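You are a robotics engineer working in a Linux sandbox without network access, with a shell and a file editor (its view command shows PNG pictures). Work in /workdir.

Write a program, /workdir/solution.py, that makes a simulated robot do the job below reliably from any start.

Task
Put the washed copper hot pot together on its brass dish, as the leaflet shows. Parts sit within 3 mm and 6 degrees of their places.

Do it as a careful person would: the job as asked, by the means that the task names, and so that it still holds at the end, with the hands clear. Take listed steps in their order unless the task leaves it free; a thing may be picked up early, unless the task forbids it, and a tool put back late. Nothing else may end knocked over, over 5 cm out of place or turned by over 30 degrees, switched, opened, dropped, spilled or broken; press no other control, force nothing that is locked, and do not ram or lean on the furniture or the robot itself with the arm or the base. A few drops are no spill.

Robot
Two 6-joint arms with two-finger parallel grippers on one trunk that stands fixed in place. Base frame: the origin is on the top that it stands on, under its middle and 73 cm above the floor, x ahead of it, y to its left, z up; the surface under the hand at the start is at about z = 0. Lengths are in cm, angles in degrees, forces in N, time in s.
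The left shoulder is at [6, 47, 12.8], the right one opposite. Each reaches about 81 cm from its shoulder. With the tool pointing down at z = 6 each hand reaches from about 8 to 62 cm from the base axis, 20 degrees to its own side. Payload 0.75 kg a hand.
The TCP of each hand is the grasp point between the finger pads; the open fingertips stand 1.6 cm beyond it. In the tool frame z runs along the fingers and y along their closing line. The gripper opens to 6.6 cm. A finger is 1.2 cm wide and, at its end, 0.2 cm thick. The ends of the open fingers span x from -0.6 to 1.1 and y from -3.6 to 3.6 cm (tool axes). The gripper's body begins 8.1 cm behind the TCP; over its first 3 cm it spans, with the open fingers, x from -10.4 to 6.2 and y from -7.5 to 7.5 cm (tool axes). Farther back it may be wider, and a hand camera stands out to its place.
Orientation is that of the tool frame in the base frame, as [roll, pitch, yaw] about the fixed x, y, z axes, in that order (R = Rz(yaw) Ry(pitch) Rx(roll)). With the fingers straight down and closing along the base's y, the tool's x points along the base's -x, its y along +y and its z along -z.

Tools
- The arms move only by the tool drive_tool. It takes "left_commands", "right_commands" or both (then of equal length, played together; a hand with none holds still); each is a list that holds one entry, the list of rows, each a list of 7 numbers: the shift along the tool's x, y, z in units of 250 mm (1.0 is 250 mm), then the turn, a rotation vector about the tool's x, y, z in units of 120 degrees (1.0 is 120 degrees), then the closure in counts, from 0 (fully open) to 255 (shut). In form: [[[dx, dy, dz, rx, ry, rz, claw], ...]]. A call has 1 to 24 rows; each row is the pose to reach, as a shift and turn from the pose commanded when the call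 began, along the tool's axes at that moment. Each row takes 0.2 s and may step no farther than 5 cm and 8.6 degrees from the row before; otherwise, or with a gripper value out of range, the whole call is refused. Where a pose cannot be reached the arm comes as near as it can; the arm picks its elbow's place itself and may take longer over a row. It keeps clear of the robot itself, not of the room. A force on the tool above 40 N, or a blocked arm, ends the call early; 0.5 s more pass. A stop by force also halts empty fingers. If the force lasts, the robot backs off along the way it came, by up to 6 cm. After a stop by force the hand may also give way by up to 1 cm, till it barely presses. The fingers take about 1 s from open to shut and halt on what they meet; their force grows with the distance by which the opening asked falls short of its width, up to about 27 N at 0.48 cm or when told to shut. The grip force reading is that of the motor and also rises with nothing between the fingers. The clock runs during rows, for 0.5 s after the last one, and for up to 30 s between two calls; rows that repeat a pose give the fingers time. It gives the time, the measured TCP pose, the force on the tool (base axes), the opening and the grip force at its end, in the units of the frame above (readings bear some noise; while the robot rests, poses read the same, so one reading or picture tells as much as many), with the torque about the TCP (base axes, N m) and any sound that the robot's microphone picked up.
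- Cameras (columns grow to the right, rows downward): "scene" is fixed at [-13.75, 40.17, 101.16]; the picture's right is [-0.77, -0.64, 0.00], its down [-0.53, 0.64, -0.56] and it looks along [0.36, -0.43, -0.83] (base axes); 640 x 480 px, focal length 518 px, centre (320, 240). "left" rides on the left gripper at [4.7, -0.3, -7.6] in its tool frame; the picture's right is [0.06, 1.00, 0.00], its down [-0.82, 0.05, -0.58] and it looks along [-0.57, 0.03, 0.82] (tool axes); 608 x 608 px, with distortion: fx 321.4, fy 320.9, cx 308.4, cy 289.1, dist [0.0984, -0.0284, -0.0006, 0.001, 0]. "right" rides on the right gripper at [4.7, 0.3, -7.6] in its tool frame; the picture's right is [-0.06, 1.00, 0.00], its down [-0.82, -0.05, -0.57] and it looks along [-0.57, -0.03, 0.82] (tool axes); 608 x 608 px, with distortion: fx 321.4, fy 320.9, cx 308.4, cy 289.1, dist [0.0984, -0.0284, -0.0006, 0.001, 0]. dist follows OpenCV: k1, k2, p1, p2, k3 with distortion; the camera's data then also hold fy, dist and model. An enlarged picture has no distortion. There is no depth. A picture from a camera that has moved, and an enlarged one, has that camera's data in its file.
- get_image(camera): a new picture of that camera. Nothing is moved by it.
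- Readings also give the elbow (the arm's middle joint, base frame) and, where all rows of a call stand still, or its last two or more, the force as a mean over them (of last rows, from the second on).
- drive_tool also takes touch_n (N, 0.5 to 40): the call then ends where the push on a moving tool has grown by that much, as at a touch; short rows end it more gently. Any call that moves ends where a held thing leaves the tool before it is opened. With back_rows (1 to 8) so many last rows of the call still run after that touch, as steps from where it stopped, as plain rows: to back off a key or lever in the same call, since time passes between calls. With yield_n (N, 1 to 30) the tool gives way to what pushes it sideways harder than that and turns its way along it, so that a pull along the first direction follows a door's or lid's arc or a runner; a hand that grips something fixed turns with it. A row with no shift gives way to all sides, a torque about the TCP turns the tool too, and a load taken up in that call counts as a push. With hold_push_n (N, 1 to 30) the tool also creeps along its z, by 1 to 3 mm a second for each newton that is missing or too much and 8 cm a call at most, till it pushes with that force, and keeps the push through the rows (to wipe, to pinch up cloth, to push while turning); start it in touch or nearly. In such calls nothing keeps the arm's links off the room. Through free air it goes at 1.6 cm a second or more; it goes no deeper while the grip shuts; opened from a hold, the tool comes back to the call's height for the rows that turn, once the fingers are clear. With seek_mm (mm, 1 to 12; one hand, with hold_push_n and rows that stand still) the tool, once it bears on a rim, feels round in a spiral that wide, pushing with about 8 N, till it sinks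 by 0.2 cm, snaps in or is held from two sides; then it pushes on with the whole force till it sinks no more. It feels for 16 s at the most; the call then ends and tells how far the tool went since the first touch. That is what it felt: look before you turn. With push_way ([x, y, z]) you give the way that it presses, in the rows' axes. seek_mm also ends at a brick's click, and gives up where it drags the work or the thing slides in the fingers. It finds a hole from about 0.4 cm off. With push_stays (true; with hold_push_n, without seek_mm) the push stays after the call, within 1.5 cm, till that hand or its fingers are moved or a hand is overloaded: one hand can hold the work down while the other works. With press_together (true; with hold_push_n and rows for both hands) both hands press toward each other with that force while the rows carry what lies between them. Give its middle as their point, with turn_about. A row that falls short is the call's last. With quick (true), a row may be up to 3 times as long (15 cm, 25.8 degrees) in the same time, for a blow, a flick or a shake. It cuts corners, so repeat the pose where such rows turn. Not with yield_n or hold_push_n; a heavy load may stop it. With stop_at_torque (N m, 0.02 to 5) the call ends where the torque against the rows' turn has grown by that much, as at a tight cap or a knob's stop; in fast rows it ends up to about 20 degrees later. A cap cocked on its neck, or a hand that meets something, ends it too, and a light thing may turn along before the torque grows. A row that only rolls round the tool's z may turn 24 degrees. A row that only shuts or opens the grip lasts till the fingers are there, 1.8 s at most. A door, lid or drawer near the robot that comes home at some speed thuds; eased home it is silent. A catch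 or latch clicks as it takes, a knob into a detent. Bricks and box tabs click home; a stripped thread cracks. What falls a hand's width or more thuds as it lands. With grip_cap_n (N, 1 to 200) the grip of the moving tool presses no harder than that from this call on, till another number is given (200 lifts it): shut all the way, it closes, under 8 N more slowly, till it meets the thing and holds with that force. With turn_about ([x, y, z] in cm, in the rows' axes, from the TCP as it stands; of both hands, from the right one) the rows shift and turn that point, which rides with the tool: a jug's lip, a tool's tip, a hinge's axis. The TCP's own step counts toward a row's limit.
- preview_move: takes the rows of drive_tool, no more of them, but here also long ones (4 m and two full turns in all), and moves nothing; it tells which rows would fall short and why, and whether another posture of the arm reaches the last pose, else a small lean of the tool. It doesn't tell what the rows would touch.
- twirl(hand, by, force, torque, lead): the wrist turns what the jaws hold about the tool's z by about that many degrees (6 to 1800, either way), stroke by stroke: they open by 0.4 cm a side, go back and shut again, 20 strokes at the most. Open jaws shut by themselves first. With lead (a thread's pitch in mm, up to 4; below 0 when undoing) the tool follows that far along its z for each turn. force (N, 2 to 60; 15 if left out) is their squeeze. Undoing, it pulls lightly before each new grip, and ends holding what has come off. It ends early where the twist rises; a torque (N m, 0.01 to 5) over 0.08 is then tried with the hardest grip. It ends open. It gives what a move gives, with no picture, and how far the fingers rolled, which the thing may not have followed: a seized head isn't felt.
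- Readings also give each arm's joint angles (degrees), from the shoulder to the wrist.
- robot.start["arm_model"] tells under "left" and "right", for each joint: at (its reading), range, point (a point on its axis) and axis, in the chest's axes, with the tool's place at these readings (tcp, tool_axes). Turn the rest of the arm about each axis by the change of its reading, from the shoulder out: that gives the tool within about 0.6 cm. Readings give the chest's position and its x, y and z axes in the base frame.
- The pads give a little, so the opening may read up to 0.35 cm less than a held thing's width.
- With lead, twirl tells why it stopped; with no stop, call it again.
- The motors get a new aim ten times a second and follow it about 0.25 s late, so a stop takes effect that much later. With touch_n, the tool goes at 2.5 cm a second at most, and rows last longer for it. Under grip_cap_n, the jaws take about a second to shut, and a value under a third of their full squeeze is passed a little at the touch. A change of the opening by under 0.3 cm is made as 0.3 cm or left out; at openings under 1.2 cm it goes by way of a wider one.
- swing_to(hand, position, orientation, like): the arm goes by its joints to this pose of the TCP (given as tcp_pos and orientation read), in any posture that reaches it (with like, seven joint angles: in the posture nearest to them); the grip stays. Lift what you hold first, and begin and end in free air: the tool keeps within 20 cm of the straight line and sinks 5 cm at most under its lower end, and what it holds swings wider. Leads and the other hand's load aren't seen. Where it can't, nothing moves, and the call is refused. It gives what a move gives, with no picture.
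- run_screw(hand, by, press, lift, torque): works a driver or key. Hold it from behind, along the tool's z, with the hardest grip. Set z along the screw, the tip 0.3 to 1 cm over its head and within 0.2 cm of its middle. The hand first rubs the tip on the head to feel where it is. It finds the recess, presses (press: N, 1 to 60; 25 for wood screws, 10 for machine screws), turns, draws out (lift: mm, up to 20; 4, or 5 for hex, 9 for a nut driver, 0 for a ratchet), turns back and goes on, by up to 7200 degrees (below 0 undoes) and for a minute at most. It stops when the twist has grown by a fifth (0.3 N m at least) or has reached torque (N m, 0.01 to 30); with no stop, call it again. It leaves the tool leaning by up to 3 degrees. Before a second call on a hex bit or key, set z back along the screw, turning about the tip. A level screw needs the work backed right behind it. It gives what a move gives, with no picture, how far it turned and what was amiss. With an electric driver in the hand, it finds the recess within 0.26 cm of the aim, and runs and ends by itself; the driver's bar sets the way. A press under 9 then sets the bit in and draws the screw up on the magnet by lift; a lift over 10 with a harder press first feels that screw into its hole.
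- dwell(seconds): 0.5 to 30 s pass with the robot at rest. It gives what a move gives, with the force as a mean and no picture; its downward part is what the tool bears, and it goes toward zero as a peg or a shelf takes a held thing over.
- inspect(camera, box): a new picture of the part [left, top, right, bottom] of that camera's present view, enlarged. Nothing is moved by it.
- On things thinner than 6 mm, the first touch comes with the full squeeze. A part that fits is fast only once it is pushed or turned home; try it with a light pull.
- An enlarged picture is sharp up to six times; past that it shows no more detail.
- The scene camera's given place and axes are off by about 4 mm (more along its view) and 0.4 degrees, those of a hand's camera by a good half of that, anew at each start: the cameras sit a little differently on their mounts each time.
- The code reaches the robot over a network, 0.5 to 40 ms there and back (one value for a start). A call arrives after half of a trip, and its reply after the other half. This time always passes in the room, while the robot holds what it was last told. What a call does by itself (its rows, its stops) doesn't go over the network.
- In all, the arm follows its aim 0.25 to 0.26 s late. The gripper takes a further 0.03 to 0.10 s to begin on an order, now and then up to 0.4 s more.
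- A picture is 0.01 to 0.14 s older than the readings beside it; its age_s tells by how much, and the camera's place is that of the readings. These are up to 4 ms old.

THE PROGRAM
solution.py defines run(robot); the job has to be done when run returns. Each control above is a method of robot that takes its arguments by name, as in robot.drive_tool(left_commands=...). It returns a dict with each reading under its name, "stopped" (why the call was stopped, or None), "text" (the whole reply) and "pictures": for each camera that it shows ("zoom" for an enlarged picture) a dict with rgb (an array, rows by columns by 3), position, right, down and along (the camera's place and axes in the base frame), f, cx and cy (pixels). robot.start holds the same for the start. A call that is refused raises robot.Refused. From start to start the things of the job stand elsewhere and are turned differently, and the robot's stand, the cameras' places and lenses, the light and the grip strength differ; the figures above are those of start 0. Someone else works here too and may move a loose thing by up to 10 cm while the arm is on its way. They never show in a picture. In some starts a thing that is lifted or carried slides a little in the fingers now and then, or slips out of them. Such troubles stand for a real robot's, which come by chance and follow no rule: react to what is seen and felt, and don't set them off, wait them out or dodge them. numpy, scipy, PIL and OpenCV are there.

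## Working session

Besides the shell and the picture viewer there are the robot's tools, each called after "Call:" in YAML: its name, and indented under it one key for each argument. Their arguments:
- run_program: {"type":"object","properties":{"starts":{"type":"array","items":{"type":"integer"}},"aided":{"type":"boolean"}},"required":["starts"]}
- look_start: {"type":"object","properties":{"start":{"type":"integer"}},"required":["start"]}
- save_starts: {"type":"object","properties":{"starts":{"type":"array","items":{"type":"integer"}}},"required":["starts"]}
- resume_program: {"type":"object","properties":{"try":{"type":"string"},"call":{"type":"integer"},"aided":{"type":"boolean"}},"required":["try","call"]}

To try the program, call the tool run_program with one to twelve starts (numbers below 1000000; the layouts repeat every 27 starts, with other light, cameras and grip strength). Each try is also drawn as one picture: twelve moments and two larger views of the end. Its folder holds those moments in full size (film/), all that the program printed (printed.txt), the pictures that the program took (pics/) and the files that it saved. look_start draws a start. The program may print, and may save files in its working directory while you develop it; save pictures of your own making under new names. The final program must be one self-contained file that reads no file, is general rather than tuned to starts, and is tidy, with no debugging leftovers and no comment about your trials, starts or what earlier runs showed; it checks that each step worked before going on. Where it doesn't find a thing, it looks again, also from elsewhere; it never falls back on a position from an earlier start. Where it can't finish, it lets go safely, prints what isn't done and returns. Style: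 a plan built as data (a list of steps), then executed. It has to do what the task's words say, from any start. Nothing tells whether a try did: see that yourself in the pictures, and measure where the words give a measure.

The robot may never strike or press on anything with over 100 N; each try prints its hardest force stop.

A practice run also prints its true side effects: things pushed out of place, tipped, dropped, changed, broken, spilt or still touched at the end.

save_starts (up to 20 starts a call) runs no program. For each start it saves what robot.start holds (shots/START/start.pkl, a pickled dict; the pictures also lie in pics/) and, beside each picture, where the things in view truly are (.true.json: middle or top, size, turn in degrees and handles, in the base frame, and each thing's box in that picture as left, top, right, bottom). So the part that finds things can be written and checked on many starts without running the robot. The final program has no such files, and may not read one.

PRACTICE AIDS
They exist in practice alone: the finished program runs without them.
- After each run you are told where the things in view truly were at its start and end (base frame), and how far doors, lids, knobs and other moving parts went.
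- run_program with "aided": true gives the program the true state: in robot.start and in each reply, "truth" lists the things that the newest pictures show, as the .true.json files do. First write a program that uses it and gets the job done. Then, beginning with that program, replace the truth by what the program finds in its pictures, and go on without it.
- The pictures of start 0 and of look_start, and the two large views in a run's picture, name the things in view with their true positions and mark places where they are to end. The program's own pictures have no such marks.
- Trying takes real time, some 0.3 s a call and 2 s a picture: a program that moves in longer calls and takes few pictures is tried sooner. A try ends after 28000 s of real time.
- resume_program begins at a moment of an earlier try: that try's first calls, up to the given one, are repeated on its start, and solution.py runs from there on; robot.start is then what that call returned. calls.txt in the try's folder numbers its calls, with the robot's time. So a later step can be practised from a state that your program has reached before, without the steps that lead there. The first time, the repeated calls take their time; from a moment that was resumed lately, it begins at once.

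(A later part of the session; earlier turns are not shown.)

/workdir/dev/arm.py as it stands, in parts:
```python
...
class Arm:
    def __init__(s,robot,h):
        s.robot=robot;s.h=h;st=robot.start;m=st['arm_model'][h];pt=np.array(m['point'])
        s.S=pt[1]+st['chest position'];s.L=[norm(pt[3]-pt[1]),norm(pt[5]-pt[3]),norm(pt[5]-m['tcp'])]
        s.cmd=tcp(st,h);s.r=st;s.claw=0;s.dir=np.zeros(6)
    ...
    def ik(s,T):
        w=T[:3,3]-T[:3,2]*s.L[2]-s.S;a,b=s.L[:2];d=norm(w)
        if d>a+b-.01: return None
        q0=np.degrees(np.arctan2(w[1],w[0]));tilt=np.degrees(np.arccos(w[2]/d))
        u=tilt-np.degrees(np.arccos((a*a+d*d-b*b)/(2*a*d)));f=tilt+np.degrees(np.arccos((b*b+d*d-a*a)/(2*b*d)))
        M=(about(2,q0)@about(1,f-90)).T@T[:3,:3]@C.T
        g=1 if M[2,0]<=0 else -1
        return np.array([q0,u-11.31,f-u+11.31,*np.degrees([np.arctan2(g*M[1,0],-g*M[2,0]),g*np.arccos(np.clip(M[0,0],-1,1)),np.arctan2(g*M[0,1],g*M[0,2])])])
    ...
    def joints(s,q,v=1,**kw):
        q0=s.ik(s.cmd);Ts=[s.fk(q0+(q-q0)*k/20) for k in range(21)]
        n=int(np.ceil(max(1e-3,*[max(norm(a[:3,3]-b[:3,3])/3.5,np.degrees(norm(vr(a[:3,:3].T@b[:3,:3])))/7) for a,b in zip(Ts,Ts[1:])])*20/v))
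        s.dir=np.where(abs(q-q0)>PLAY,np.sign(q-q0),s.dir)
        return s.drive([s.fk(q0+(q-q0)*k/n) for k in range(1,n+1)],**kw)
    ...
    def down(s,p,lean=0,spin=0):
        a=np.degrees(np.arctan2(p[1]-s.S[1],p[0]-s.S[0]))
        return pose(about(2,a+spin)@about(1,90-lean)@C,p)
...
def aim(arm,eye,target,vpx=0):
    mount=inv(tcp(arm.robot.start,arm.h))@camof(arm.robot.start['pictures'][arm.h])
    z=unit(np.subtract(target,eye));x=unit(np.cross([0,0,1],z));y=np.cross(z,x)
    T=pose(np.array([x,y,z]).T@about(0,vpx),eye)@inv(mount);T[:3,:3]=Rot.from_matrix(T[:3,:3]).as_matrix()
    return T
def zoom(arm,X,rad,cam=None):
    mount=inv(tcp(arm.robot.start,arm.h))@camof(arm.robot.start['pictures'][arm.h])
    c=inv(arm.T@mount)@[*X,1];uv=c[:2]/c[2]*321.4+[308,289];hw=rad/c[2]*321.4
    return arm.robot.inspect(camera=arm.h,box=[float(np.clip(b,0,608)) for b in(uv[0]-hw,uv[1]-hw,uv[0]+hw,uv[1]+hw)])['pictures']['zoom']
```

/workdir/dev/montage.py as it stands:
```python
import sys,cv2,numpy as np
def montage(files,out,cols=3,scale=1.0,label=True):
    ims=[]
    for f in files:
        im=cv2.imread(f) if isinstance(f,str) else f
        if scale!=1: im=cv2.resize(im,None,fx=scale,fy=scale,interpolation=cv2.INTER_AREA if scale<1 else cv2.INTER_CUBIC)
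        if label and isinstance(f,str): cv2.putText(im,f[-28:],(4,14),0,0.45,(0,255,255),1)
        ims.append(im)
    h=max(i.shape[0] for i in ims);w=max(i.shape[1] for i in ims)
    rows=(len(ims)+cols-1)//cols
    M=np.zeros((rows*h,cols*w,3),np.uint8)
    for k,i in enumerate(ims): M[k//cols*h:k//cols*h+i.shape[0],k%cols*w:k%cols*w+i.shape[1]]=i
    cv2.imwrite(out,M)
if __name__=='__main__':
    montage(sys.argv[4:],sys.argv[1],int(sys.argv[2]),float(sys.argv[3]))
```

View /workdir/dev/m1.png

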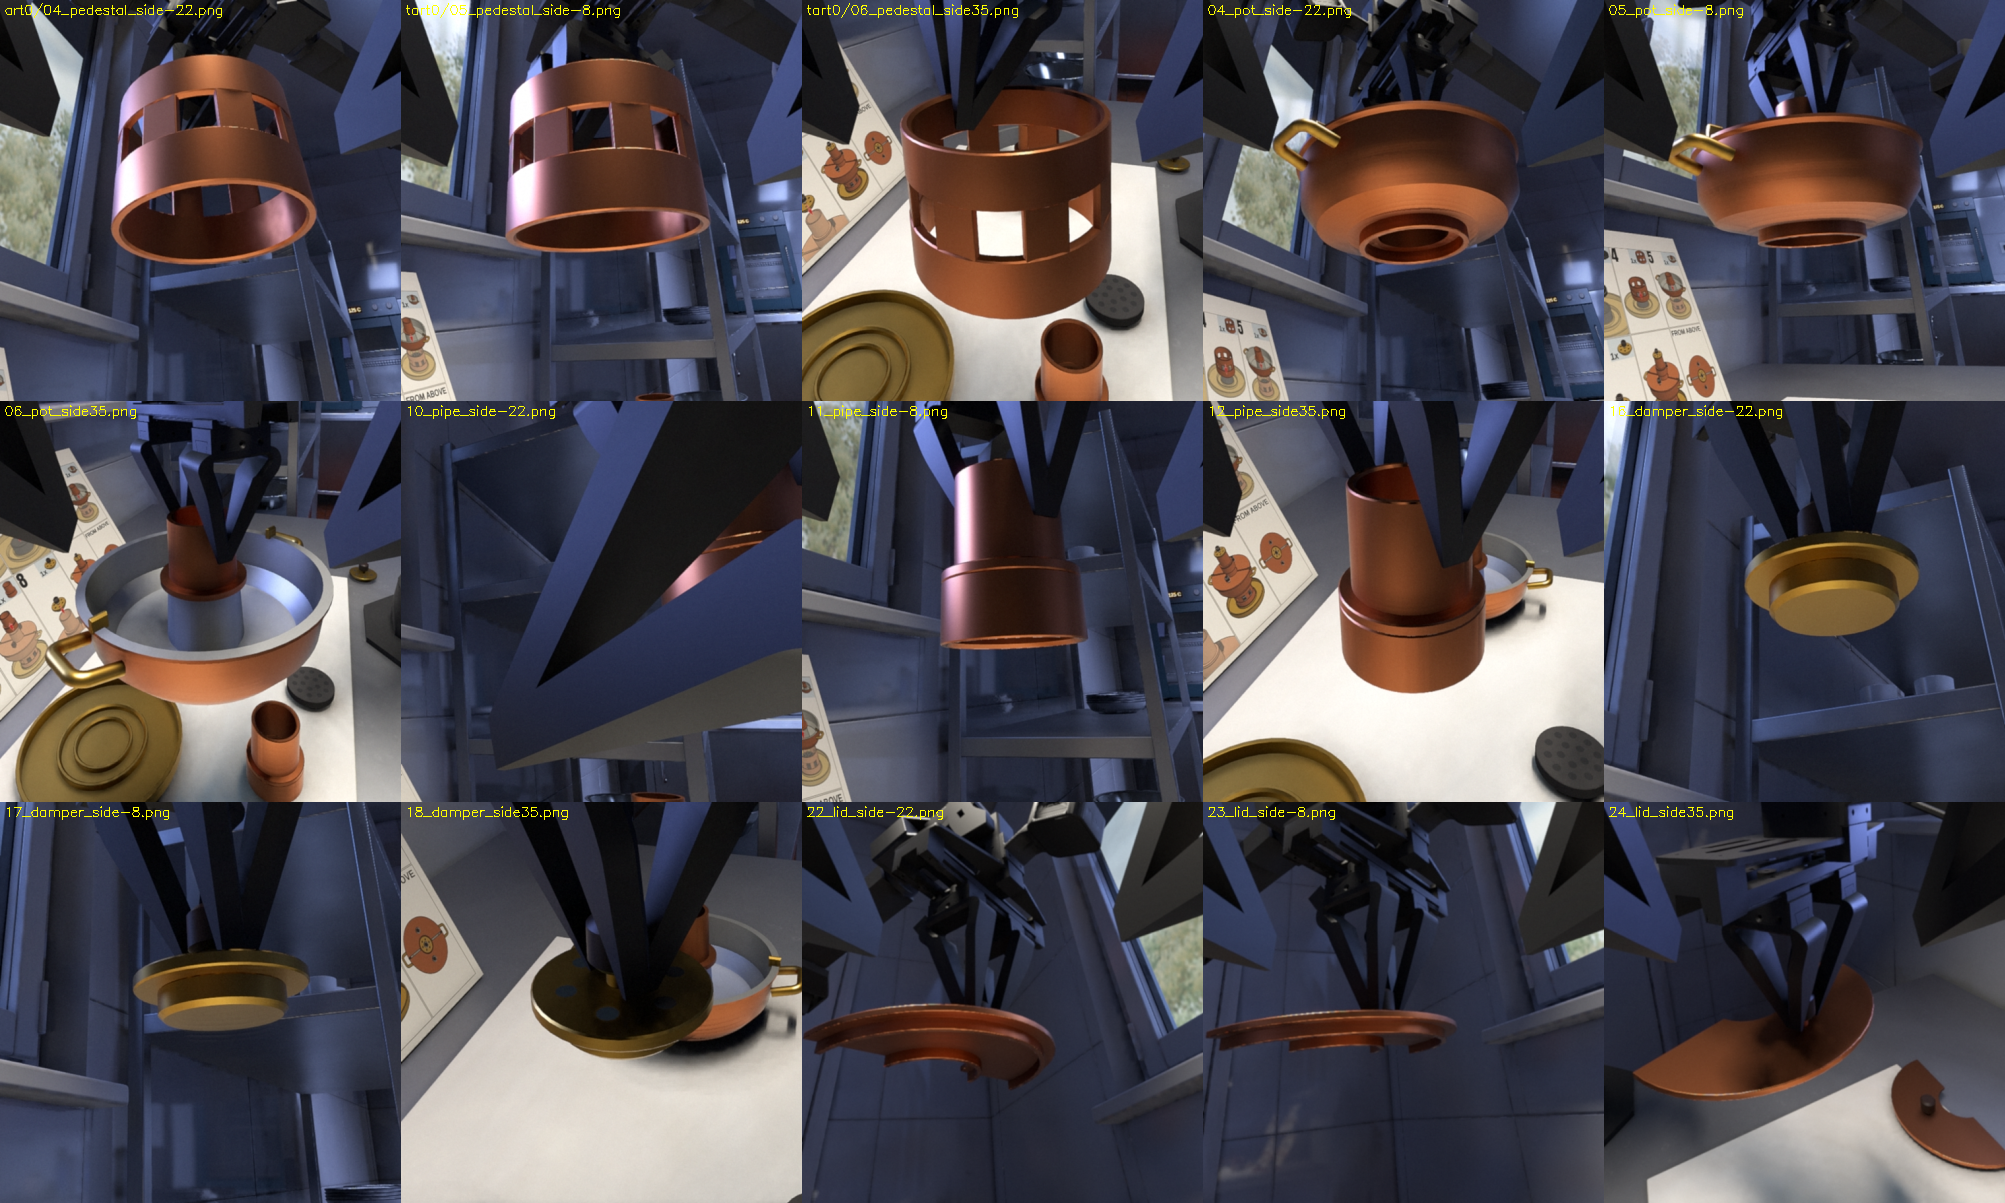

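```bash
cd /workdir; mkdir -p src; cat > src/10_geometry.py <<'E'
import cv2
import numpy as np
from scipy.ndimage import gaussian_filter1d
from scipy.spatial import ConvexHull
from scipy.spatial.transform import Rotation

inv, norm = np.linalg.inv, np.linalg.norm
UP = np.array([0.0, 0.0, 1.0])


# ---------------------------------------------------------------- geometry

def turn(vector):
    return cv2.Rodrigues(np.asarray(vector, float))[0]


def turn_of(R):
    return Rotation.from_matrix(R).as_rotvec()


def about(axis, degrees):
    c, s = np.cos(np.radians(degrees)), np.sin(np.radians(degrees))
    R, i, j = np.eye(3), (axis + 1) % 3, (axis + 2) % 3
    R[i, i], R[i, j], R[j, i], R[j, j] = c, -s, s, c
    return R


def pose(R=np.eye(3), p=(0, 0, 0)):
    T = np.eye(4)
    T[:3, :3], T[:3, 3] = R, p
    return T


def apply(T, points):
    return np.asarray(points, float) @ T[:3, :3].T + T[:3, 3]


def unit(v):
    v = np.asarray(v, float)
    return v / np.maximum(norm(v, axis=-1, keepdims=True), 1e-12)


def shifted(T, shift):
    return pose(T[:3, :3], T[:3, 3] + shift)


def nudged(T, step):
    """T after a shift and a turn about its own origin, both in the outer axes."""
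    return pose(turn(step[3:]) @ T[:3, :3], T[:3, 3] + step[:3])


def step_between(A, B):
    return np.r_[B[:3, 3] - A[:3, 3], turn_of(B[:3, :3] @ A[:3, :3].T)]


def angle(a, b):
    return float(np.degrees(np.arccos(np.clip(unit(a) @ unit(b), -1, 1))))


def heading(v):
    return float(np.degrees(np.arctan2(v[1], v[0])))


def wrap(degrees, period=360):
    return (degrees + period / 2) % period - period / 2


def swing(a, b):
    """The shortest turn from direction a to direction b."""
    return turn(unit(np.cross(a, b)) * np.radians(angle(a, b)))


def spread(shift, tilt, yaw=None):
    """Covariance of a pose from its standard deviations in cm and degrees."""
    turns = np.radians([tilt, tilt, tilt if yaw is None else yaw])
    return np.diag(np.r_[np.broadcast_to(shift, 3), turns] ** 2)


def lever(arm):
    """Maps a step of a frame to the step of a frame that rides on it at that offset."""
    M = np.eye(6)
    M[:3, 3:] = np.cross(arm, np.eye(3))
    return M
E
cat > src/20_shapes.py <<'E'


# ---------------------------------------------------------------- shapes

class Lathe:
    """A turned body: a closed profile of (radius, height), optionally cut off below y = cut."""

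    def __init__(self, profile, colour, at=(0, 0), cut=-np.inf, soft=()):
        self.profile, self.colour, self.cut = np.array(profile, float), colour, cut
        self.at = np.array([*at, 0.0])
        self.creases = [i for i, (r, _) in enumerate(profile) if r > 0 and i not in soft]

    def faces(self):
        return self.profile, np.roll(self.profile, -1, axis=0)

    def hit(self, points, eye):
        """Distance from each point to the last surface on its way to the eye, or 0."""
        a, b = self.faces()
        rise = np.where(abs(b[:, 1] - a[:, 1]) < 1e-3, 1e-3, b[:, 1] - a[:, 1])
        slope = (b[:, 0] - a[:, 0]) / rise
        p, d = (points - self.at).T[:, :, None], unit(eye - points).T[:, :, None]
        rho = a[:, 0] + slope * (p[2] - a[:, 1])
        qa = d[0] ** 2 + d[1] ** 2 - (slope * d[2]) ** 2 + 1e-12
        qb = p[0] * d[0] + p[1] * d[1] - rho * slope * d[2]
        disc = qb ** 2 - qa * (p[0] ** 2 + p[1] ** 2 - rho ** 2)
        t = (-qb + np.sqrt(abs(disc)) * np.array([1, -1])[:, None, None]) / qa
        along = (p[2] + t * d[2] - a[:, 1]) / rise
        real = (disc > 0) & (along >= 0) & (along <= 1) & (p[1] + t * d[1] > self.cut)
        return np.where(real, t, 0).max(axis=(0, 2)).clip(0)

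    def edges(self, eye, gap):
        """Points and tangents on the creases and on the outline as seen from the eye."""
        points, tangents = [], []
        for r, z in self.profile[self.creases]:
            phi = np.linspace(0, 2 * np.pi, int(2 * np.pi * r / gap) + 6, endpoint=False)
            points.append(np.c_[r * np.cos(phi), r * np.sin(phi), np.full(len(phi), z)])
            tangents.append(np.c_[-np.sin(phi), np.cos(phi), 0 * phi])
        e = eye - self.at
        for a, b in zip(*self.faces()):
            count = int(norm(b - a) / gap + 0.5)
            if b[1] - a[1] < 0.3 or a[0] == 0 or not count:
                continue
            cosine = (a[0] + (b[0] - a[0]) / (b[1] - a[1]) * (e[2] - a[1])) / (norm(e[:2]) + 1e-9)
            for side in (-1, 1) if abs(cosine) < 0.98 else ():
                phi = np.arctan2(e[1], e[0]) + side * np.arccos(cosine)
                A, B = (np.array([r * np.cos(phi), r * np.sin(phi), z]) for r, z in (a, b))
                points.append(A + np.outer((np.arange(count) + 0.5) / count, B - A))
                tangents.append(np.tile(unit(B - A), (count, 1)))
        points, tangents = np.vstack(points), np.vstack(tangents)
        keep = points[:, 1] > self.cut
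        return points[keep] + self.at, tangents[keep]


class Shape:
    """Turned bodies, plus rods (end, end, radius); a rod of no radius is a straight edge."""

    def __init__(self, lathes, rods=(), yaw_period=0):
        self.lathes, self.rods, self.yaw_period = lathes, rods, yaw_period
        self.radius = max(body.profile[:, 0].max() for body in lathes)
        self.height = max(body.profile[:, 1].max() for body in lathes)

    def hides(self, points, eye):
        return np.any([body.hit(points, eye) > 0.07 for body in self.lathes], axis=0)

    def edges(self, eye, gap):
        found = [body.edges(eye, gap) for body in self.lathes]
        for a, b, radius in self.rods:
            a, b = np.array(a, float), np.array(b, float)
            count = int(norm(b - a) / gap * 1.5) + 1
            line = a + np.outer((np.arange(count) + 0.5) / count, b - a)
            across = unit(np.cross(b - a, eye - line)) * radius
            for side in (-1, 1) if radius else (0,):
                found.append((line + side * across, np.tile(unit(b - a), (count, 1))))
        points, tangents = (np.vstack(column) for column in zip(*found))
        seen = ~self.hides(points, eye)
        return points[seen], tangents[seen]


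class Block:
    """The convex hull of some corners."""

    def __init__(self, corners):
        self.corners = np.array(corners, float)
        self.planes = ConvexHull(self.corners).equations

    def hides(self, points, eye, margin=0.12):
        start = points @ self.planes[:, :3].T + self.planes[:, 3] - margin
        rate = (eye - points) @ self.planes[:, :3].T + 1e-12
        t = -start / rate
        enter = np.where(rate < 0, t, 0).max(axis=1).clip(0)
        return enter < np.where(rate > 0, t, 1).min(axis=1).clip(None, 1)
E
cat > src/25_parts.py <<'E'


def knob(at, top):
    return Lathe([(0, top - 1.5), (0.65, top - 1.5), (0.87, top - 1.25), (0.87, top - 0.25), (0.65, top), (0, top)],
                 "black", at, soft=(1, 3))


def handle(side):
    bends = [(8.0, -1.75, 4.6), (10.0, -1.75, 4.6), (10.7, -1.0, 4.6), (10.7, 1.0, 4.6), (10.0, 1.75, 4.6),
             (8.0, 1.75, 4.6)]
    bends = [(side * x, y, z) for x, y, z in bends]
    return [(bends[i], bends[i + 1], 0.35) for i in (0, 2, 4)]


SHAPES = {
    "dish": Shape([Lathe([(0, 0), (8.05, 0), (8.3, 1.8), (8.0, 1.8), (7.8, 0.4), (4.62, 0.4), (4.62, 0.85),
                          (4.35, 0.85), (4.35, 0.4), (3.0, 0.4), (3.0, 0.85), (2.75, 0.85), (2.75, 0.4), (0, 0.4)],
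                         "brass")]),
    "pan": Shape([Lathe([(0, 0), (2.45, 0), (2.6, 0.15), (2.6, 2.6), (2.22, 2.6), (2.22, 0.4), (0, 0.4)], "black")]),
    "grate": Shape([Lathe([(0, 0), (1.95, 0), (2.1, 0.2), (2.1, 0.8), (2.8, 0.8), (2.8, 1.6), (0, 1.6)], "black")]),
    "pedestal": Shape([Lathe([(3.7, 0), (4.1, 0), (4.1, 2.0), (4.1, 4.0), (4.1, 6), (3.7, 6), (3.7, 4), (3.7, 2)],
                             "copper")]),
    "pot": Shape([Lathe([(3.1, 0), (3.5, 0), (3.5, 0.8), (6.5, 1.2), (7.8, 2.8), (8.1, 5.2), (8.35, 5.2), (8.35, 5.5),
                         (7.7, 5.5), (7.4, 3.0), (6.4, 1.7), (2.9, 1.7), (2.6, 5.0), (3.1, 5.0), (3.1, 5.4), (2.45, 5.4),
                         (2.3, 10), (2.0, 10), (2.4, 0.8), (3.1, 0.8)], "copper", soft=(4,))],
                 handle(1) + handle(-1), 180),
    "lid": Shape([Lathe([(2.7, 0.7), (3.3, 0.7), (3.3, 0), (3.6, 0), (3.6, 0.7), (7.2, 0.7), (7.2, 0), (7.5, 0),
                         (7.5, 0.7), (8.5, 0.7), (8.5, 1.0), (2.7, 1.0)], "copper", cut=0.3), knob((0, 5.2), 3.0)],
                 [((s * 2.7, 0.3, z), (s * 8.5, 0.3, z), 0) for s in (-1, 1) for z in (0.7, 1.0)], 360),
    "pipe": Shape([Lathe([(2.4, 0), (2.65, 0), (2.65, 2.3), (2.65, 2.6), (2.22, 2.6), (2.22, 6.6), (1.9, 6.6),
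                          (1.9, 2.3), (2.4, 2.3)], "copper")]),
    "damper": Shape([Lathe([(0, 0), (1.55, 0), (1.75, 0.2), (1.75, 0.9), (2.5, 0.9), (2.5, 1.25), (0, 1.25)], "brass"),
                     knob((0, 0), 3.2)]),
}
E
cat > src/30_vision.py <<'E'


# ---------------------------------------------------------------- vision

class Picture:
    """A pinhole picture with its camera's pose as the robot reads it."""

    def __init__(self, data):
        self.pose = pose(Rotation.from_matrix(np.c_[data["right"], data["down"], data["along"]]).as_matrix(),
                         data["position"])
        self.focal = np.array([data["f"], data.get("fy", data["f"])], float)
        self.centre = np.array([data["cx"], data["cy"]], float) - 0.5
        self.rgb = np.ascontiguousarray(data["rgb"], np.uint8)
        if data.get("dist") is not None:
            K = np.r_[np.c_[np.diag(self.focal), self.centre], [[0, 0, 1]]]
            self.rgb = cv2.undistort(self.rgb, K, np.asarray(data["dist"], float))
        self.size = np.array(self.rgb.shape[1::-1])
        self.smooth = cv2.GaussianBlur(self.rgb.astype(np.float32), (0, 0), 0.9)
        self.dx, self.dy = (cv2.Sobel(self.smooth, cv2.CV_32F, i, 1 - i, scale=1 / 8) for i in (1, 0))
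        self.grain = max(0.15, float(np.median(norm(self.dx[::3, ::3], axis=2))))

    def project(self, points):
        """Pixels of points given in the camera's frame."""
        return points[..., :2] / np.maximum(points[..., 2:], 0.5) * self.focal + self.centre

    def inside(self, pixels, border=3):
        return np.all((pixels > border) & (pixels < self.size - 1 - border), axis=-1)

    @staticmethod
    def sample(image, pixels):
        pixels = pixels.astype(np.float32)
        return cv2.remap(image, pixels[..., 0], pixels[..., 1], cv2.INTER_LINEAR)

    def peaks(self, pixels, normals, reach):
        """Strength (0 to 1) and exact offset of the edges that cross each pixel's normal."""
        offsets = np.arange(-reach - 1, reach + 2)
        line = pixels[:, None] + offsets[:, None] * normals[:, None]
        sides = normals[:, None, ::-1] * [1, -1]
        dx, dy = (sum(self.sample(d, line + k * sides) for k in (-2, 0, 2)) / 3 for d in (self.dx, self.dy))
        nx, ny = normals.T[:, :, None, None]
        across, lengthwise = norm(dx * nx + dy * ny, axis=2), norm(dx * ny - dy * nx, axis=2)
        before, here, after = across[:, :-2], across[:, 1:-1], across[:, 2:]
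        floor = 1.5 * self.grain + 0.012 * self.sample(self.smooth, line[:, 1:-1]).mean(axis=2)
        clear = np.maximum(here - 2.0 * lengthwise[:, 1:-1] - 0.5 * floor, 0)
        strength = clear / (clear + floor) * ((here > before) & (here >= after))
        exact = offsets[1:-1] + (0.5 * (after - before) / np.maximum(2 * here - before - after, 1e-6)).clip(-0.5, 0.5)
        return strength, exact


def outline(picture, camera, shape, T, screens=(), count=420):
    """The visible edge points of a shape at T: pixels, normals, and their motion per step of T."""
    view = inv(camera) @ T
    eye = inv(view)[:3, 3]
    gap = max(shape.radius * 22 / count, 3 * view[2, 3] / picture.focal[0])
    points, tangents = shape.edges(eye, gap)
    local = apply(view, points)
    pixels = picture.project(local)
    seen = picture.inside(pixels) & (local[:, 2] > 2)
    for screen, S in screens:
        if seen.any():
            seen[seen] = ~screen.hides(apply(inv(S) @ T, points[seen]), apply(inv(S), camera[:3, 3]))
    points, tangents, local, pixels = points[seen], tangents[seen], local[seen], pixels[seen]
    way = unit(picture.project(local + 0.01 * tangents @ view[:3, :3].T) - pixels)
    normals = way[:, ::-1] * [1, -1]
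    rate = normals * picture.focal / local[:, 2:]
    shift = np.c_[rate, -(rate * local[:, :2]).sum(axis=1) / local[:, 2]] @ camera[:3, :3].T
    return pixels, normals, np.c_[shift, np.cross(points @ T[:3, :3].T, shift)]


class Fit:
    """A shape's pose in one picture: T as seen from the assumed camera pose, and how sure it is."""

    def __init__(self, T, camera, info=np.zeros((6, 6)), support=0.0, count=0):
        self.T, self.camera, self.info, self.support, self.count = T, camera, info, support, count


def pull(strength, exact, motion, step, width):
    """Weight and offset of the edge that draws each point, after the points moved by step."""
    pulls = strength * np.exp(-0.5 * ((exact - (motion @ step)[:, None]) / width) ** 2)
    best = pulls.argmax(axis=1)
    rows = np.arange(len(best))
    return pulls[rows, best], exact[rows, best]


def climb(strength, exact, motion, prior, mean, step, widths):
    for width in widths:
        weight, offset = pull(strength, exact, motion, step, width)
        weighted = motion.T * weight / (2 * width) ** 2
        step = np.linalg.solve(weighted @ motion + prior, weighted @ offset + prior @ mean)
    return step


def search(strength, motion, mean, cov, reach, rng):
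    """Steps that put many points on edges, by sampling that narrows down round the best ones."""
    rows = np.arange(len(motion))[::max(1, len(motion) // 160)]
    root, prior = np.linalg.cholesky(cov), inv(cov)
    steps = np.vstack([np.zeros(6), mean, mean + rng.normal(size=(1500, 6)) @ root.T])
    widest = max(1.5, reach / 9)
    for width in np.geomspace(widest, 1.2, 5):
        field = (gaussian_filter1d(strength[rows], width, axis=1) * width * 2.5).clip(0, 1)
        at = np.rint(steps @ motion[rows].T + reach).clip(0, 2 * reach).astype(int)
        score = field[np.arange(len(rows)), at].mean(axis=1)
        score -= 0.004 * np.einsum("ni,ij,nj->n", steps - mean, prior, steps - mean)
        best = steps[np.argsort(-score)[:40]]
        near = np.linalg.cholesky(inv(motion[rows].T @ motion[rows] / len(rows) / (0.6 * width) ** 2 + 3 * prior))
        steps = np.vstack([best, np.repeat(best, 25, axis=0) + rng.normal(size=(1000, 6)) @ near.T])
    return best[[0, 4, 12, 30]]


def fit(picture, camera, shape, guess, cov, screens=(), start=None):
    """Lays the shape's edges on those of the picture, near the guess with that covariance."""
    rng, prior = np.random.default_rng(0), inv(cov)
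    T = guess if start is None else start
    for scale in (1, 0.4, 0):
        pixels, normals, motion = outline(picture, camera, shape, T, screens)
        if len(pixels) < 12:
            return Fit(guess, camera)
        if not shape.yaw_period:
            motion[:, 3:] -= np.outer(motion[:, 3:] @ T[:3, 2], T[:3, 2])
        mean = step_between(T, guess)
        wander = np.sqrt(np.einsum("ni,ij,nj->n", motion, cov, motion).mean())
        reach = int(np.clip(3 * wander * scale + 6, 6, 60))
        strength, exact = picture.peaks(pixels, normals, reach)
        starts = [np.zeros(6)]
        if scale:
            starts += list(search(strength, motion, mean * (scale == 1), cov * scale ** 2, reach, rng))
        steps = [climb(strength, exact, motion, prior, mean, s, (2, 1.5, 1.2, 1, 1, 1)) for s in starts]
        step = max(steps, key=lambda s: pull(strength, exact, motion, s, 1.0)[0].mean()
                   - 0.004 * (s - mean) @ prior @ (s - mean))
        T = nudged(T, step)
    weight = pull(strength, exact, motion, step, 1.0)[0]
    return Fit(T, camera, motion.T * weight @ motion / 2.0 ** 2, float(weight.mean()), len(weight))
E
cat > dev/build.py <<'E'
import glob,os
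def source(dev=False):
    return ''.join(open(f).read() for f in sorted(glob.glob('/workdir/src/*.py')))
if __name__=='__main__':
    open('/workdir/dev/sol.py','w').write(source())
E
cat > dev/tools.py <<'E'
import sys,pickle,json,glob,time; sys.path.insert(0,'/workdir/dev')
import build; open('/workdir/dev/sol.py','w').write(build.source())
from sol import *
from montage import montage
np.set_printoptions(precision=2,suppress=True,linewidth=170)
def key(n): return n.split()[-1]
def truthpose(t):
    n=key(t['name']);R=about(2,t['yaw']);c=np.array(t['centre'])
    if t['tilt']: R=about(1,-t['tilt'])@R
    return pose(R,c-R@[0,4.4 if n=='lid' else 0,SHAPES[n].height/2])
def draw(pic,items,scale=1,img=None,gain=True):
    im=pic.rgb[:,:,::-1].copy() if img is None else img
    if gain: im=(255*(im/255.)**.65).astype(np.uint8)
    im=cv2.resize(im,None,fx=scale,fy=scale,interpolation=cv2.INTER_CUBIC)
    for it in items:
        cam,shape,T=it[:3];sc=it[3] if len(it)>3 else ()
        px,n,m=outline(pic,cam,shape,T,sc)
        if not len(px): continue
        st,ex=pic.peaks(px,n,4);w=pull(st,ex,m,np.zeros(6),1.)[0]
        for p,k in zip(px,w): cv2.circle(im,tuple(np.rint(((p+.5)*scale-.5)*8).astype(int)),8,(0,255,0) if k>.3 else (255,0,255),-1,cv2.LINE_AA,3)
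    return im
def loadpic(f):
    d=json.load(open(f[:-4]+'.json'));d['rgb']=cv2.imread(f)[:,:,::-1];return Picture(d)
E
cat > dev/t1.py <<'E'
from tools import *
ims=[]
z=pickle.load(open('runs/005_start2/zooms.pkl','rb'))
for x in z[1:]:
    n=key(x['name']);pic=Picture(x['pic']);T=truthpose(x['truth']);t=time.time()
    f=fit(pic,pic.pose,SHAPES[n],T,spread(.6,2))
    print(n,step_between(T,f.T),f.support,f.count,time.time()-t,pic.grain)
    ims.append(draw(pic,[(pic.pose,SHAPES[n],f.T)]))
montage(ims,'dev/m1.png',3)
E
python3 dev/t1.py
```

```text
dish [ 0.24  0.39  0.41  0.   -0.01 -0.  ] 0.4839418340302009 726 0.05500459671020508 0.6799644827842712
pan [ 0.38  0.89 -0.73  0.01 -0.01  0.  ] 0.7864428210346435 369 0.04155755043029785 0.548039436340332
grate [ 0.48  0.6  -0.33 -0.   -0.   -0.  ] 0.8199607211172735 196 0.034336090087890625 0.5345414876937866
pedestal [-0.14 -0.25  1.14  0.03 -0.02 -0.  ] 0.40899904528484887 592 0.05928182601928711 0.6032320261001587
pot [ 0.14  0.37  1.29  0.01 -0.02 -0.02] 0.4495030607294812 702 0.04779052734375 0.6834501028060913
lid [ 0.26  0.6  -0.03 -0.01 -0.01  0.  ] 0.6001215743595606 244 0.040619850158691406 0.5689659714698792
lid [-0.07 -0.38  0.56 -0.01 -0.01  0.01] 0.5672726561941094 235 0.04205513000488281 0.5649224519729614
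pipe [ 0.3  -0.17  0.94  0.01 -0.02  0.  ] 0.5483079281270357 596 0.06003832817077637 0.5542954206466675
damper [ 0.56  0.47 -0.31 -0.02 -0.01 -0.01] 0.6338953301117302 269 0.047875404357910156 0.5258917808532715
```

View /workdir/dev/m1.png

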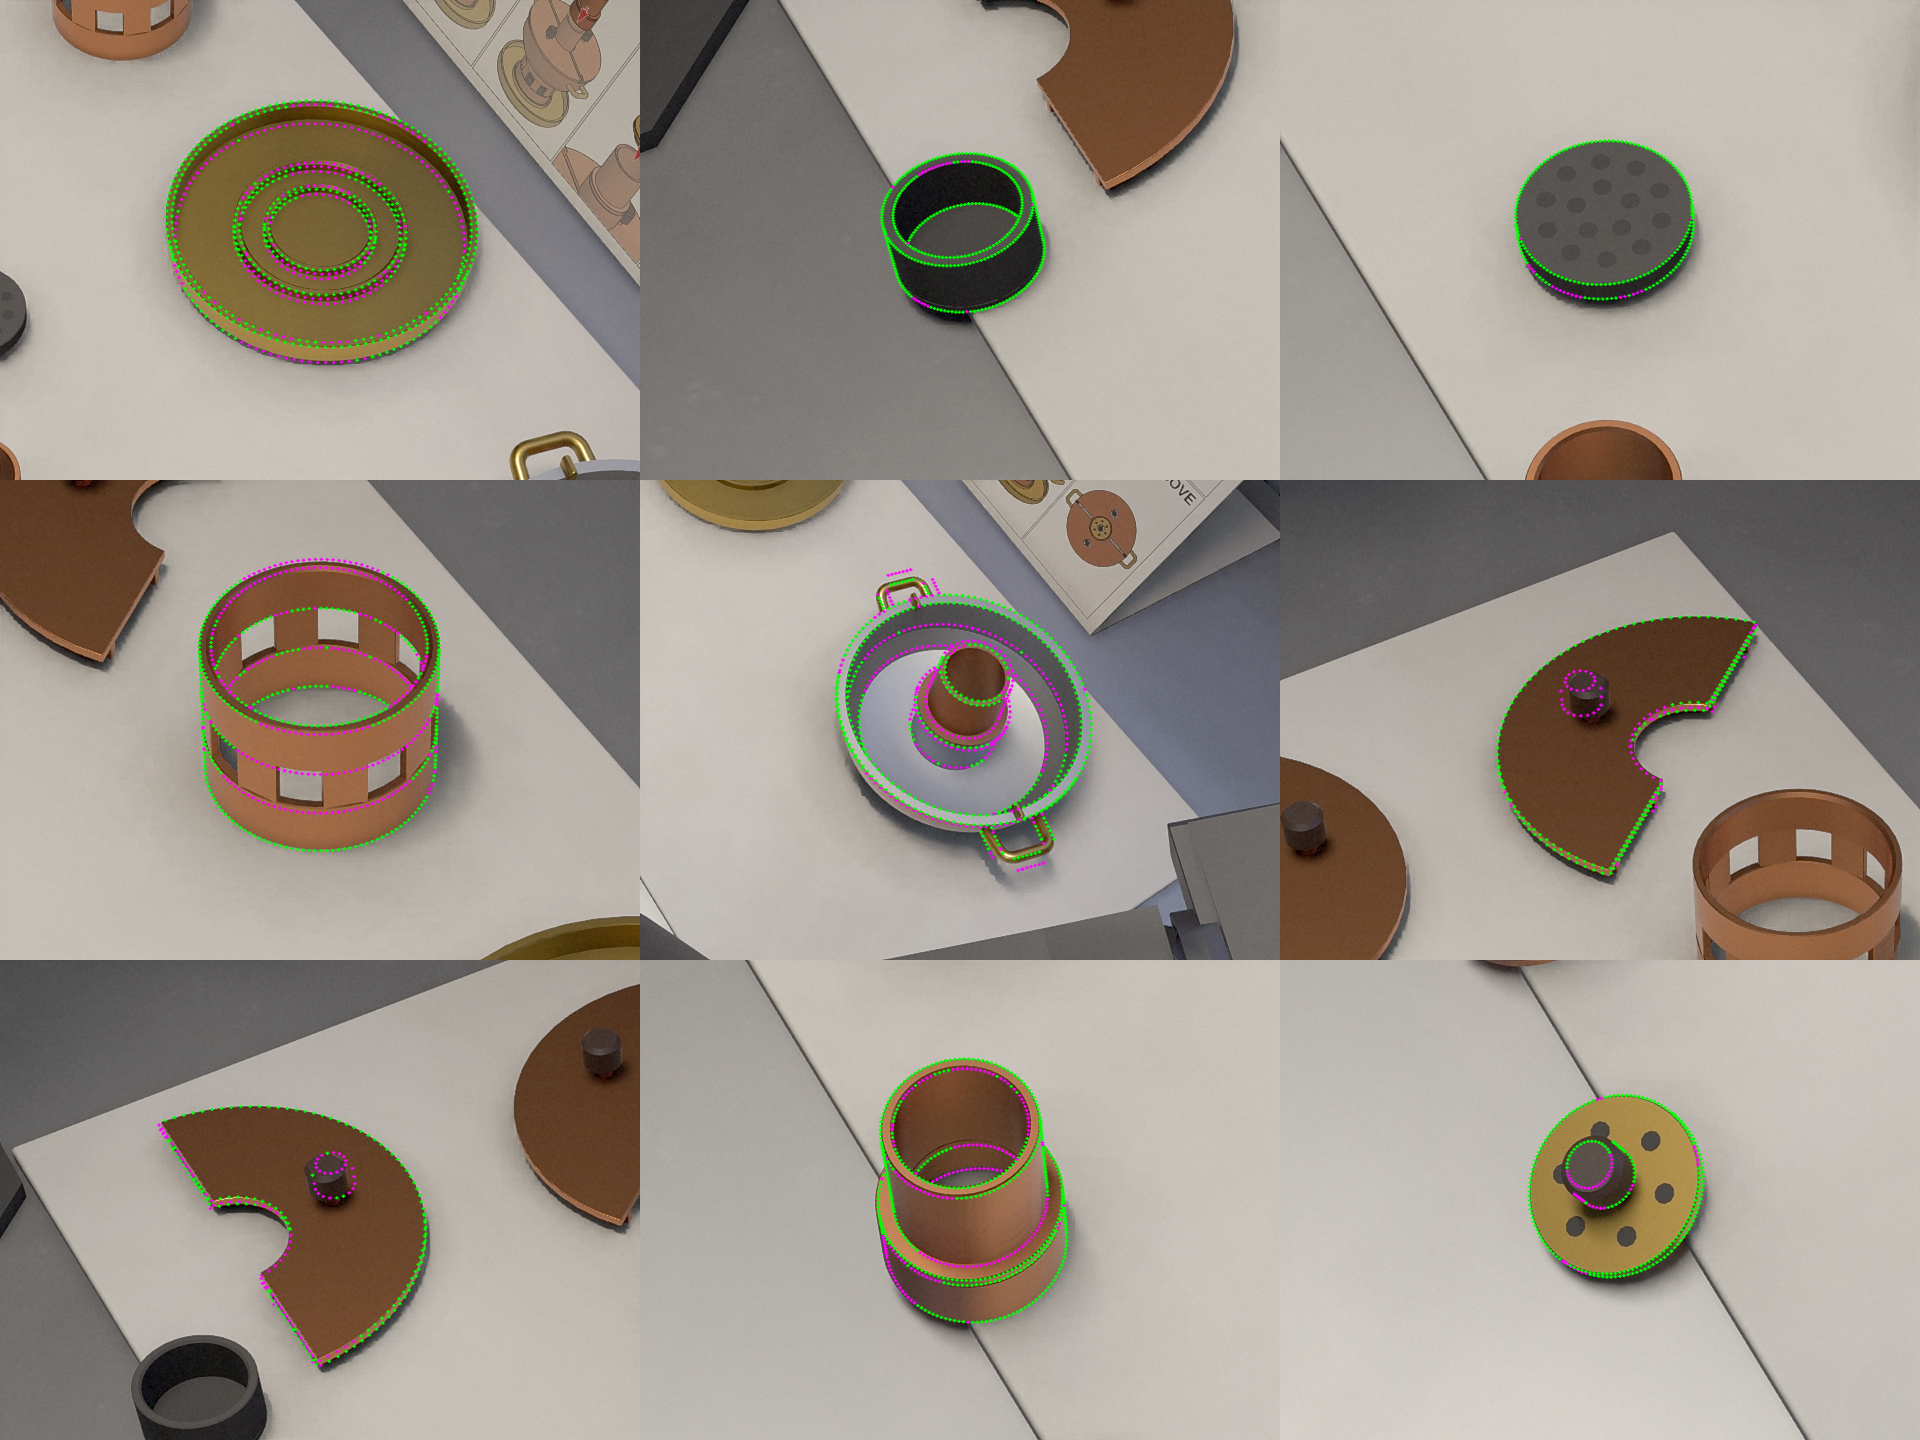

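```bash
cd /workdir; cat > solution.py <<'E'
import sys,time,pickle; sys.path.insert(0,'/workdir/dev')
from arm import *
def run(robot):
    L,R=Arm(robot,'left'),Arm(robot,'right');out=[];rng=np.random.default_rng(int(robot.start['right_tcp_pos'][0]*100))
    tr={(t['name'],round(t['centre'][0])):t for t in robot.start['truth']}
    def home(a): a.joints(a.ik(a.down([30,np.sign(a.S[1])*45,28])))
    def keep(n,a,p): out.append(dict(name=n,hand=a.h,T=a.T,pic=p,opening=a.r[a.h+'_opening']))
    def shot(a,n):
        r=robot.get_image(camera=a.h);keep(n,a,r['pictures'][a.h])
        for t in r['truth']: tr[(t['name'],round(t['centre'][0]))]=t
    home(L);home(R)
    for t in robot.get_image(camera='scene')['truth']: tr[(t['name'],round(t['centre'][0]))]=t
    for a in(L,R):
        sg=np.sign(a.S[1])
        for az,r,z,ln in((-10,30,33,0),(25,33,33,0),(55,36,33,0),(65,20,30,-15),(20,18,30,-15)):
            a.joints(a.ik(a.down([6+r*np.cos(np.radians(az)),sg*(47-r*np.sin(np.radians(az))),z],ln)));shot(a,'survey')
        for t in list(tr.values()):
            n=t['name'].split()[-1];X=np.array(t['centre']);d=norm((X-a.S)[:2])
            if n in('board','leaflet'): continue
            u=unit([*(a.S-X)[:2],0]);big=max(t['size'])
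            if d<58:
                for k in range(2):
                    T=a.down([*X[:2],max(14,t['foot_top_z'][1]+8)],rng.uniform(0,12)+max(0,d-48)*1.5,rng.uniform(-90,90)*k*(d<50));q=a.ik(T)
                    if q is None or q[2]>150 or q[4]>120: continue
                    a.joints(a.ik(a.down([*X[:2],24],max(0,d-45)*2.2)));a.joints(q);shot(a,'over '+n);a.joints(a.ik(a.down([*X[:2],24],max(0,d-45)*2.2)))
            if 45<d<80:
                el=np.radians(rng.uniform(35,55));T=aim(a,X+(20+big*.5)*(u*np.cos(el)+[0,0,np.sin(el)]),X,-22);q=a.ik(T)
                if q is None or q[2]>150 or q[4]<15 or T[2,3]<14: continue
                a.joints(q);keep('side '+n,a,zoom(a,X,big*.65+2))
        home(a)
    pickle.dump((out,list(tr.values())),open('pics.pkl','wb'))
E
```

```text
(no output)
```

Call:
run_program:
  starts: [1,3,5,10]
  aided: true

```text
start 1: the program ran to its end; ended at 130 s after 117 calls; force stops 0; side effects: none; picture: runs/010_start1/film.png
truly, at the start (base frame, cm): brass dish middle [34.9, -0.7, 1.7], turned -91.0 degrees; ash pan middle [21.3, -2.6, 2.1], turned 113.0 degrees; charcoal grate middle [19.4, -12.0, 1.6], turned -179.0 degrees; copper pedestal middle [49.4, 5.8, 3.8], turned -97.0 degrees; copper pot middle [41.1, -24.2, 5.8], turned 76.0 degrees; half lid middle [45.3, 41.4, 2.3], turned 58.0 degrees; half lid middle [20.8, 38.6, 2.3], turned 101.0 degrees; chimney pipe middle [23.7, -36.1, 4.1], turned 112.0 degrees; damper middle [7.7, -27.4, 1.6], turned 122.0 degrees; white prep board middle [34.9, -0.7, 0.4], turned -91.0 degrees; hot pot leaflet middle [66.0, 0.4, 13.3], turned -92.0 degrees
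truly, at the end (base frame, cm): brass dish middle [34.9, -0.7, 1.7], turned -91.0 degrees; ash pan middle [21.3, -2.6, 2.1], turned 113.0 degrees; charcoal grate middle [19.4, -12.0, 1.6], turned -179.0 degrees; copper pedestal middle [49.4, 5.8, 3.8], turned -97.0 degrees; copper pot middle [41.1, -24.2, 5.8], turned 76.0 degrees; half lid middle [45.3, 41.4, 2.3], turned 58.0 degrees; half lid middle [20.8, 38.6, 2.3], turned 101.0 degrees; chimney pipe middle [23.7, -36.1, 4.1], turned 112.0 degrees; damper middle [7.7, -27.4, 1.6], turned 122.0 degrees

start 3: the program ran to its end; ended at 134 s after 129 calls; force stops 0; side effects: none; picture: runs/010_start3/film.png
truly, at the start (base frame, cm): brass dish middle [30.9, -1.8, 1.7], turned 0.0 degrees; ash pan middle [17.2, 8.5, 1.9], turned 18.0 degrees; charcoal grate middle [16.7, -1.9, 1.3], turned -104.0 degrees; copper pedestal middle [36.7, 17.9, 3.8], turned -57.0 degrees; copper pot middle [40.2, -26.2, 5.8], turned -90.0 degrees; half lid middle [36.6, 42.3, 2.3], turned -87.0 degrees; half lid middle [19.7, 33.3, 2.3], turned -122.0 degrees; chimney pipe middle [16.5, -13.9, 3.8], turned -125.0 degrees; damper middle [26.2, -45.6, 2.4], turned -42.0 degrees; white prep board middle [35.6, -0.7, 0.4], turned -90.0 degrees; hot pot leaflet middle [65.7, -1.2, 13.3], turned -92.0 degrees
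truly, at the end (base frame, cm): brass dish middle [30.9, -1.8, 1.7], turned 0.0 degrees; ash pan middle [17.2, 8.5, 1.9], turned 18.0 degrees; charcoal grate middle [16.7, -1.9, 1.3], turned -104.0 degrees; copper pedestal middle [36.7, 17.9, 3.8], turned -57.0 degrees; copper pot middle [40.2, -26.2, 5.8], turned -90.0 degrees; half lid middle [36.6, 42.3, 2.3], turned -87.0 degrees; half lid middle [19.7, 33.3, 2.3], turned -122.0 degrees; chimney pipe middle [16.5, -13.9, 3.8], turned -125.0 degrees; damper middle [26.2, -45.6, 2.4], turned -42.0 degrees

start 5: the program ran to its end; ended at 135 s after 108 calls; force stops 0; side effects: none; picture: runs/010_start5/film.png
truly, at the start (base frame, cm): brass dish middle [35.5, 9.1, 1.7], turned -118.0 degrees; ash pan middle [11.6, 13.6, 1.3], turned -5.0 degrees; charcoal grate middle [15.0, -29.9, 1.2], turned 85.0 degrees; copper pedestal middle [29.8, 28.7, 3.8], turned 11.0 degrees; copper pot middle [38.9, -16.8, 5.8], turned -90.0 degrees; half lid middle [47.9, 46.9, 2.3], turned 174.0 degrees; half lid middle [23.1, 50.9, 2.3], turned 79.0 degrees; chimney pipe middle [24.5, -29.3, 4.1], turned -179.0 degrees; damper middle [20.2, -13.6, 2.4], turned -92.0 degrees; white prep board middle [34.5, 8.8, 0.4], turned -90.0 degrees; hot pot leaflet middle [65.0, 8.5, 13.3], turned -88.0 degrees
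truly, at the end (base frame, cm): brass dish middle [35.5, 9.1, 1.7], turned -118.0 degrees; ash pan middle [11.6, 13.6, 1.3], turned -5.0 degrees; charcoal grate middle [15.0, -29.9, 1.2], turned 85.0 degrees; copper pedestal middle [29.8, 28.7, 3.8], turned 11.0 degrees; copper pot middle [38.9, -16.8, 5.8], turned -90.0 degrees; half lid middle [47.9, 46.9, 2.3], turned 174.0 degrees; half lid middle [23.1, 50.9, 2.3], turned 79.0 degrees; chimney pipe middle [24.5, -29.3, 4.1], turned -179.0 degrees; damper middle [20.2, -13.6, 2.4], turned -92.0 degrees

start 10: the program ran to its end; ended at 116 s after 111 calls; force stops 0; side effects: none; picture: runs/010_start10/film.png
truly, at the start (base frame, cm): brass dish middle [34.6, 7.9, 1.7], turned 76.0 degrees; ash pan middle [21.9, 24.8, 2.1], turned -124.0 degrees; charcoal grate middle [19.8, -6.9, 1.6], turned 173.0 degrees; copper pedestal middle [46.6, 29.2, 3.8], turned -14.0 degrees; copper pot middle [39.3, -28.5, 5.8], turned 66.0 degrees; half lid middle [35.1, 50.4, 2.3], turned 24.0 degrees; half lid middle [23.8, 36.5, 2.3], turned -4.0 degrees; chimney pipe middle [12.8, -26.4, 3.7], turned -42.0 degrees; damper middle [17.4, -37.9, 2.1], turned -63.0 degrees; white prep board middle [33.4, 9.1, 0.4], turned -90.0 degrees; hot pot leaflet middle [64.2, 2.4, 13.3], turned -93.0 degrees
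truly, at the end (base frame, cm): brass dish middle [34.6, 7.9, 1.7], turned 76.0 degrees; ash pan middle [21.9, 24.8, 2.1], turned -124.0 degrees; charcoal grate middle [19.8, -6.9, 1.6], turned 173.0 degrees; copper pedestal middle [46.6, 29.2, 3.8], turned -14.0 degrees; copper pot middle [39.3, -28.5, 5.8], turned 66.0 degrees; half lid middle [35.1, 50.4, 2.3], turned 24.0 degrees; half lid middle [23.8, 36.5, 2.3], turned -4.0 degrees; chimney pipe middle [12.8, -26.4, 3.7], turned -42.0 degrees; damper middle [17.4, -37.9, 2.1], turned -63.0 degrees
```

```bash
cd /workdir; cat > dev/t2.py <<'E'
from tools import *
import sol
def dataset():
    D=[]
    for s in (0,2,6,10,12,20):
        for x in pickle.load(open(f'runs/005_start{s}/zooms.pkl','rb'))[1:]:
            pic=Picture(x['pic']);D.append([key(x['name']),pic,truthpose(x['truth']),spread(.7,2),f'sc{s}'])
    for s in (1,3,5,10):
        out,tr=pickle.load(open(f'runs/010_start{s}/pics.pkl','rb'))
        for o in out:
            if o['name']=='survey': continue
            n=key(o['name']);pic=Picture(o['pic'])
            ts=[t for t in tr if key(t['name'])==n]
            t=min(ts,key=lambda t:angle(np.array(t['centre'])-o['T'][:3,3],o['T'][:3,2]))
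            T=truthpose(t);Lv=lever(T[:3,3]-o['T'][:3,3])
            D.append([n,pic,T,Lv@spread(.6,2.5)@Lv.T+spread(.1,1),f"{o['name'][:4]}{s}{o['hand'][0]}",o])
    return D
if __name__=='__main__':
    D=dataset();res=[]
    for d in D:
        n,pic,T,cov,tag=d[:5]
        f=fit(pic,pic.pose,SHAPES[n],T,cov);f2=fit(pic,pic.pose,SHAPES[n],T,cov,start=f.T)
        res.append((n,tag,f2.T,f2.support,f2.count))
    pickle.dump(res,open('dev/res.pkl','wb'))
    for n in SHAPES: print(n,' '.join(f'{r[1]}:{r[3]:.2f}' for r in res if r[0]==n))
    ims=[draw(d[1],[(d[1].pose,SHAPES[d[0]],r[2])]) for d,r in zip(D,res) if d[4].startswith('side') and d[4][4] in '35']
    montage(ims[:12],'dev/m1.png',4,.8)
E
python3 dev/t2.py
```

```text
dish sc0:0.49 sc2:0.48 sc6:0.18 sc10:0.43 sc12:0.49 sc20:0.22 over1l:0.54 over1l:0.54 side1l:0.41 over1r:0.54 over1r:0.53 side1r:0.43 over3l:0.55 over3l:0.55 side3l:0.44 over3r:0.57 over3r:0.56 side3r:0.45 over5l:0.56 over5l:0.57 side5l:0.48 side5r:0.47 over10l:0.54 over10l:0.55 side10l:0.43 side10r:0.44
pan sc0:0.75 sc2:0.79 sc6:0.65 sc10:0.76 sc12:0.83 sc20:0.16 over1l:0.72 over1l:0.68 side1l:0.69 over1r:0.69 over1r:0.66 over3l:0.65 over3l:0.57 over3r:0.70 over3r:0.67 side3r:0.61 over5l:0.63 over5l:0.72 side5r:0.67 over10l:0.69 over10l:0.70
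grate sc0:0.87 sc2:0.82 sc6:0.75 sc10:0.87 sc12:0.14 sc20:0.72 over1r:0.87 over1r:0.84 over3l:0.68 over3l:0.72 over3r:0.67 over3r:0.69 over5r:0.71 over5r:0.82 over10l:0.83 over10l:0.68 side10l:0.80 over10r:0.90 over10r:0.92
pedestal sc0:0.58 sc2:0.44 sc6:0.44 sc10:0.40 sc12:0.47 sc20:0.29 side1l:0.41 side1r:0.33 over3l:0.50 over3l:0.47 over5l:0.51 over5l:0.47 over10l:0.50 over10l:0.51
pot sc0:0.40 sc2:0.45 sc6:0.34 sc10:0.18 sc12:0.46 sc20:0.43 side1l:0.32 over1r:0.35 over1r:0.37 over3r:0.36 over3r:0.40 side5l:0.37 over5r:0.36 over5r:0.37 over10r:0.39 over10r:0.40
lid sc0:0.62 sc0:0.63 sc2:0.60 sc2:0.56 sc6:0.55 sc6:0.65 sc10:0.58 sc10:0.52 sc12:0.52 sc12:0.64 sc20:0.38 sc20:0.62 over1l:0.63 over1l:0.57 over1l:0.54 over1l:0.52 over3l:0.65 over3l:0.55 over3l:0.64 over3l:0.61 over5l:0.57 over5l:0.59 over5l:0.63 over5l:0.64 over10l:0.51 over10l:0.63 over10l:0.55 over10l:0.53
pipe sc0:0.65 sc2:0.55 sc6:0.50 sc10:0.50 sc12:0.56 sc20:0.47 over1r:0.55 over1r:0.58 side3l:0.46 over3r:0.61 over3r:0.62 over5r:0.65 over5r:0.62 over10r:0.57 over10r:0.56
damper sc0:0.64 sc2:0.65 sc6:0.66 sc10:0.15 sc12:0.65 sc20:0.09 over1r:0.55 over1r:0.60 over3r:0.66 over3r:0.79 side5l:0.61 over5r:0.76 over5r:0.74 over10r:0.56 over10r:0.49
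```

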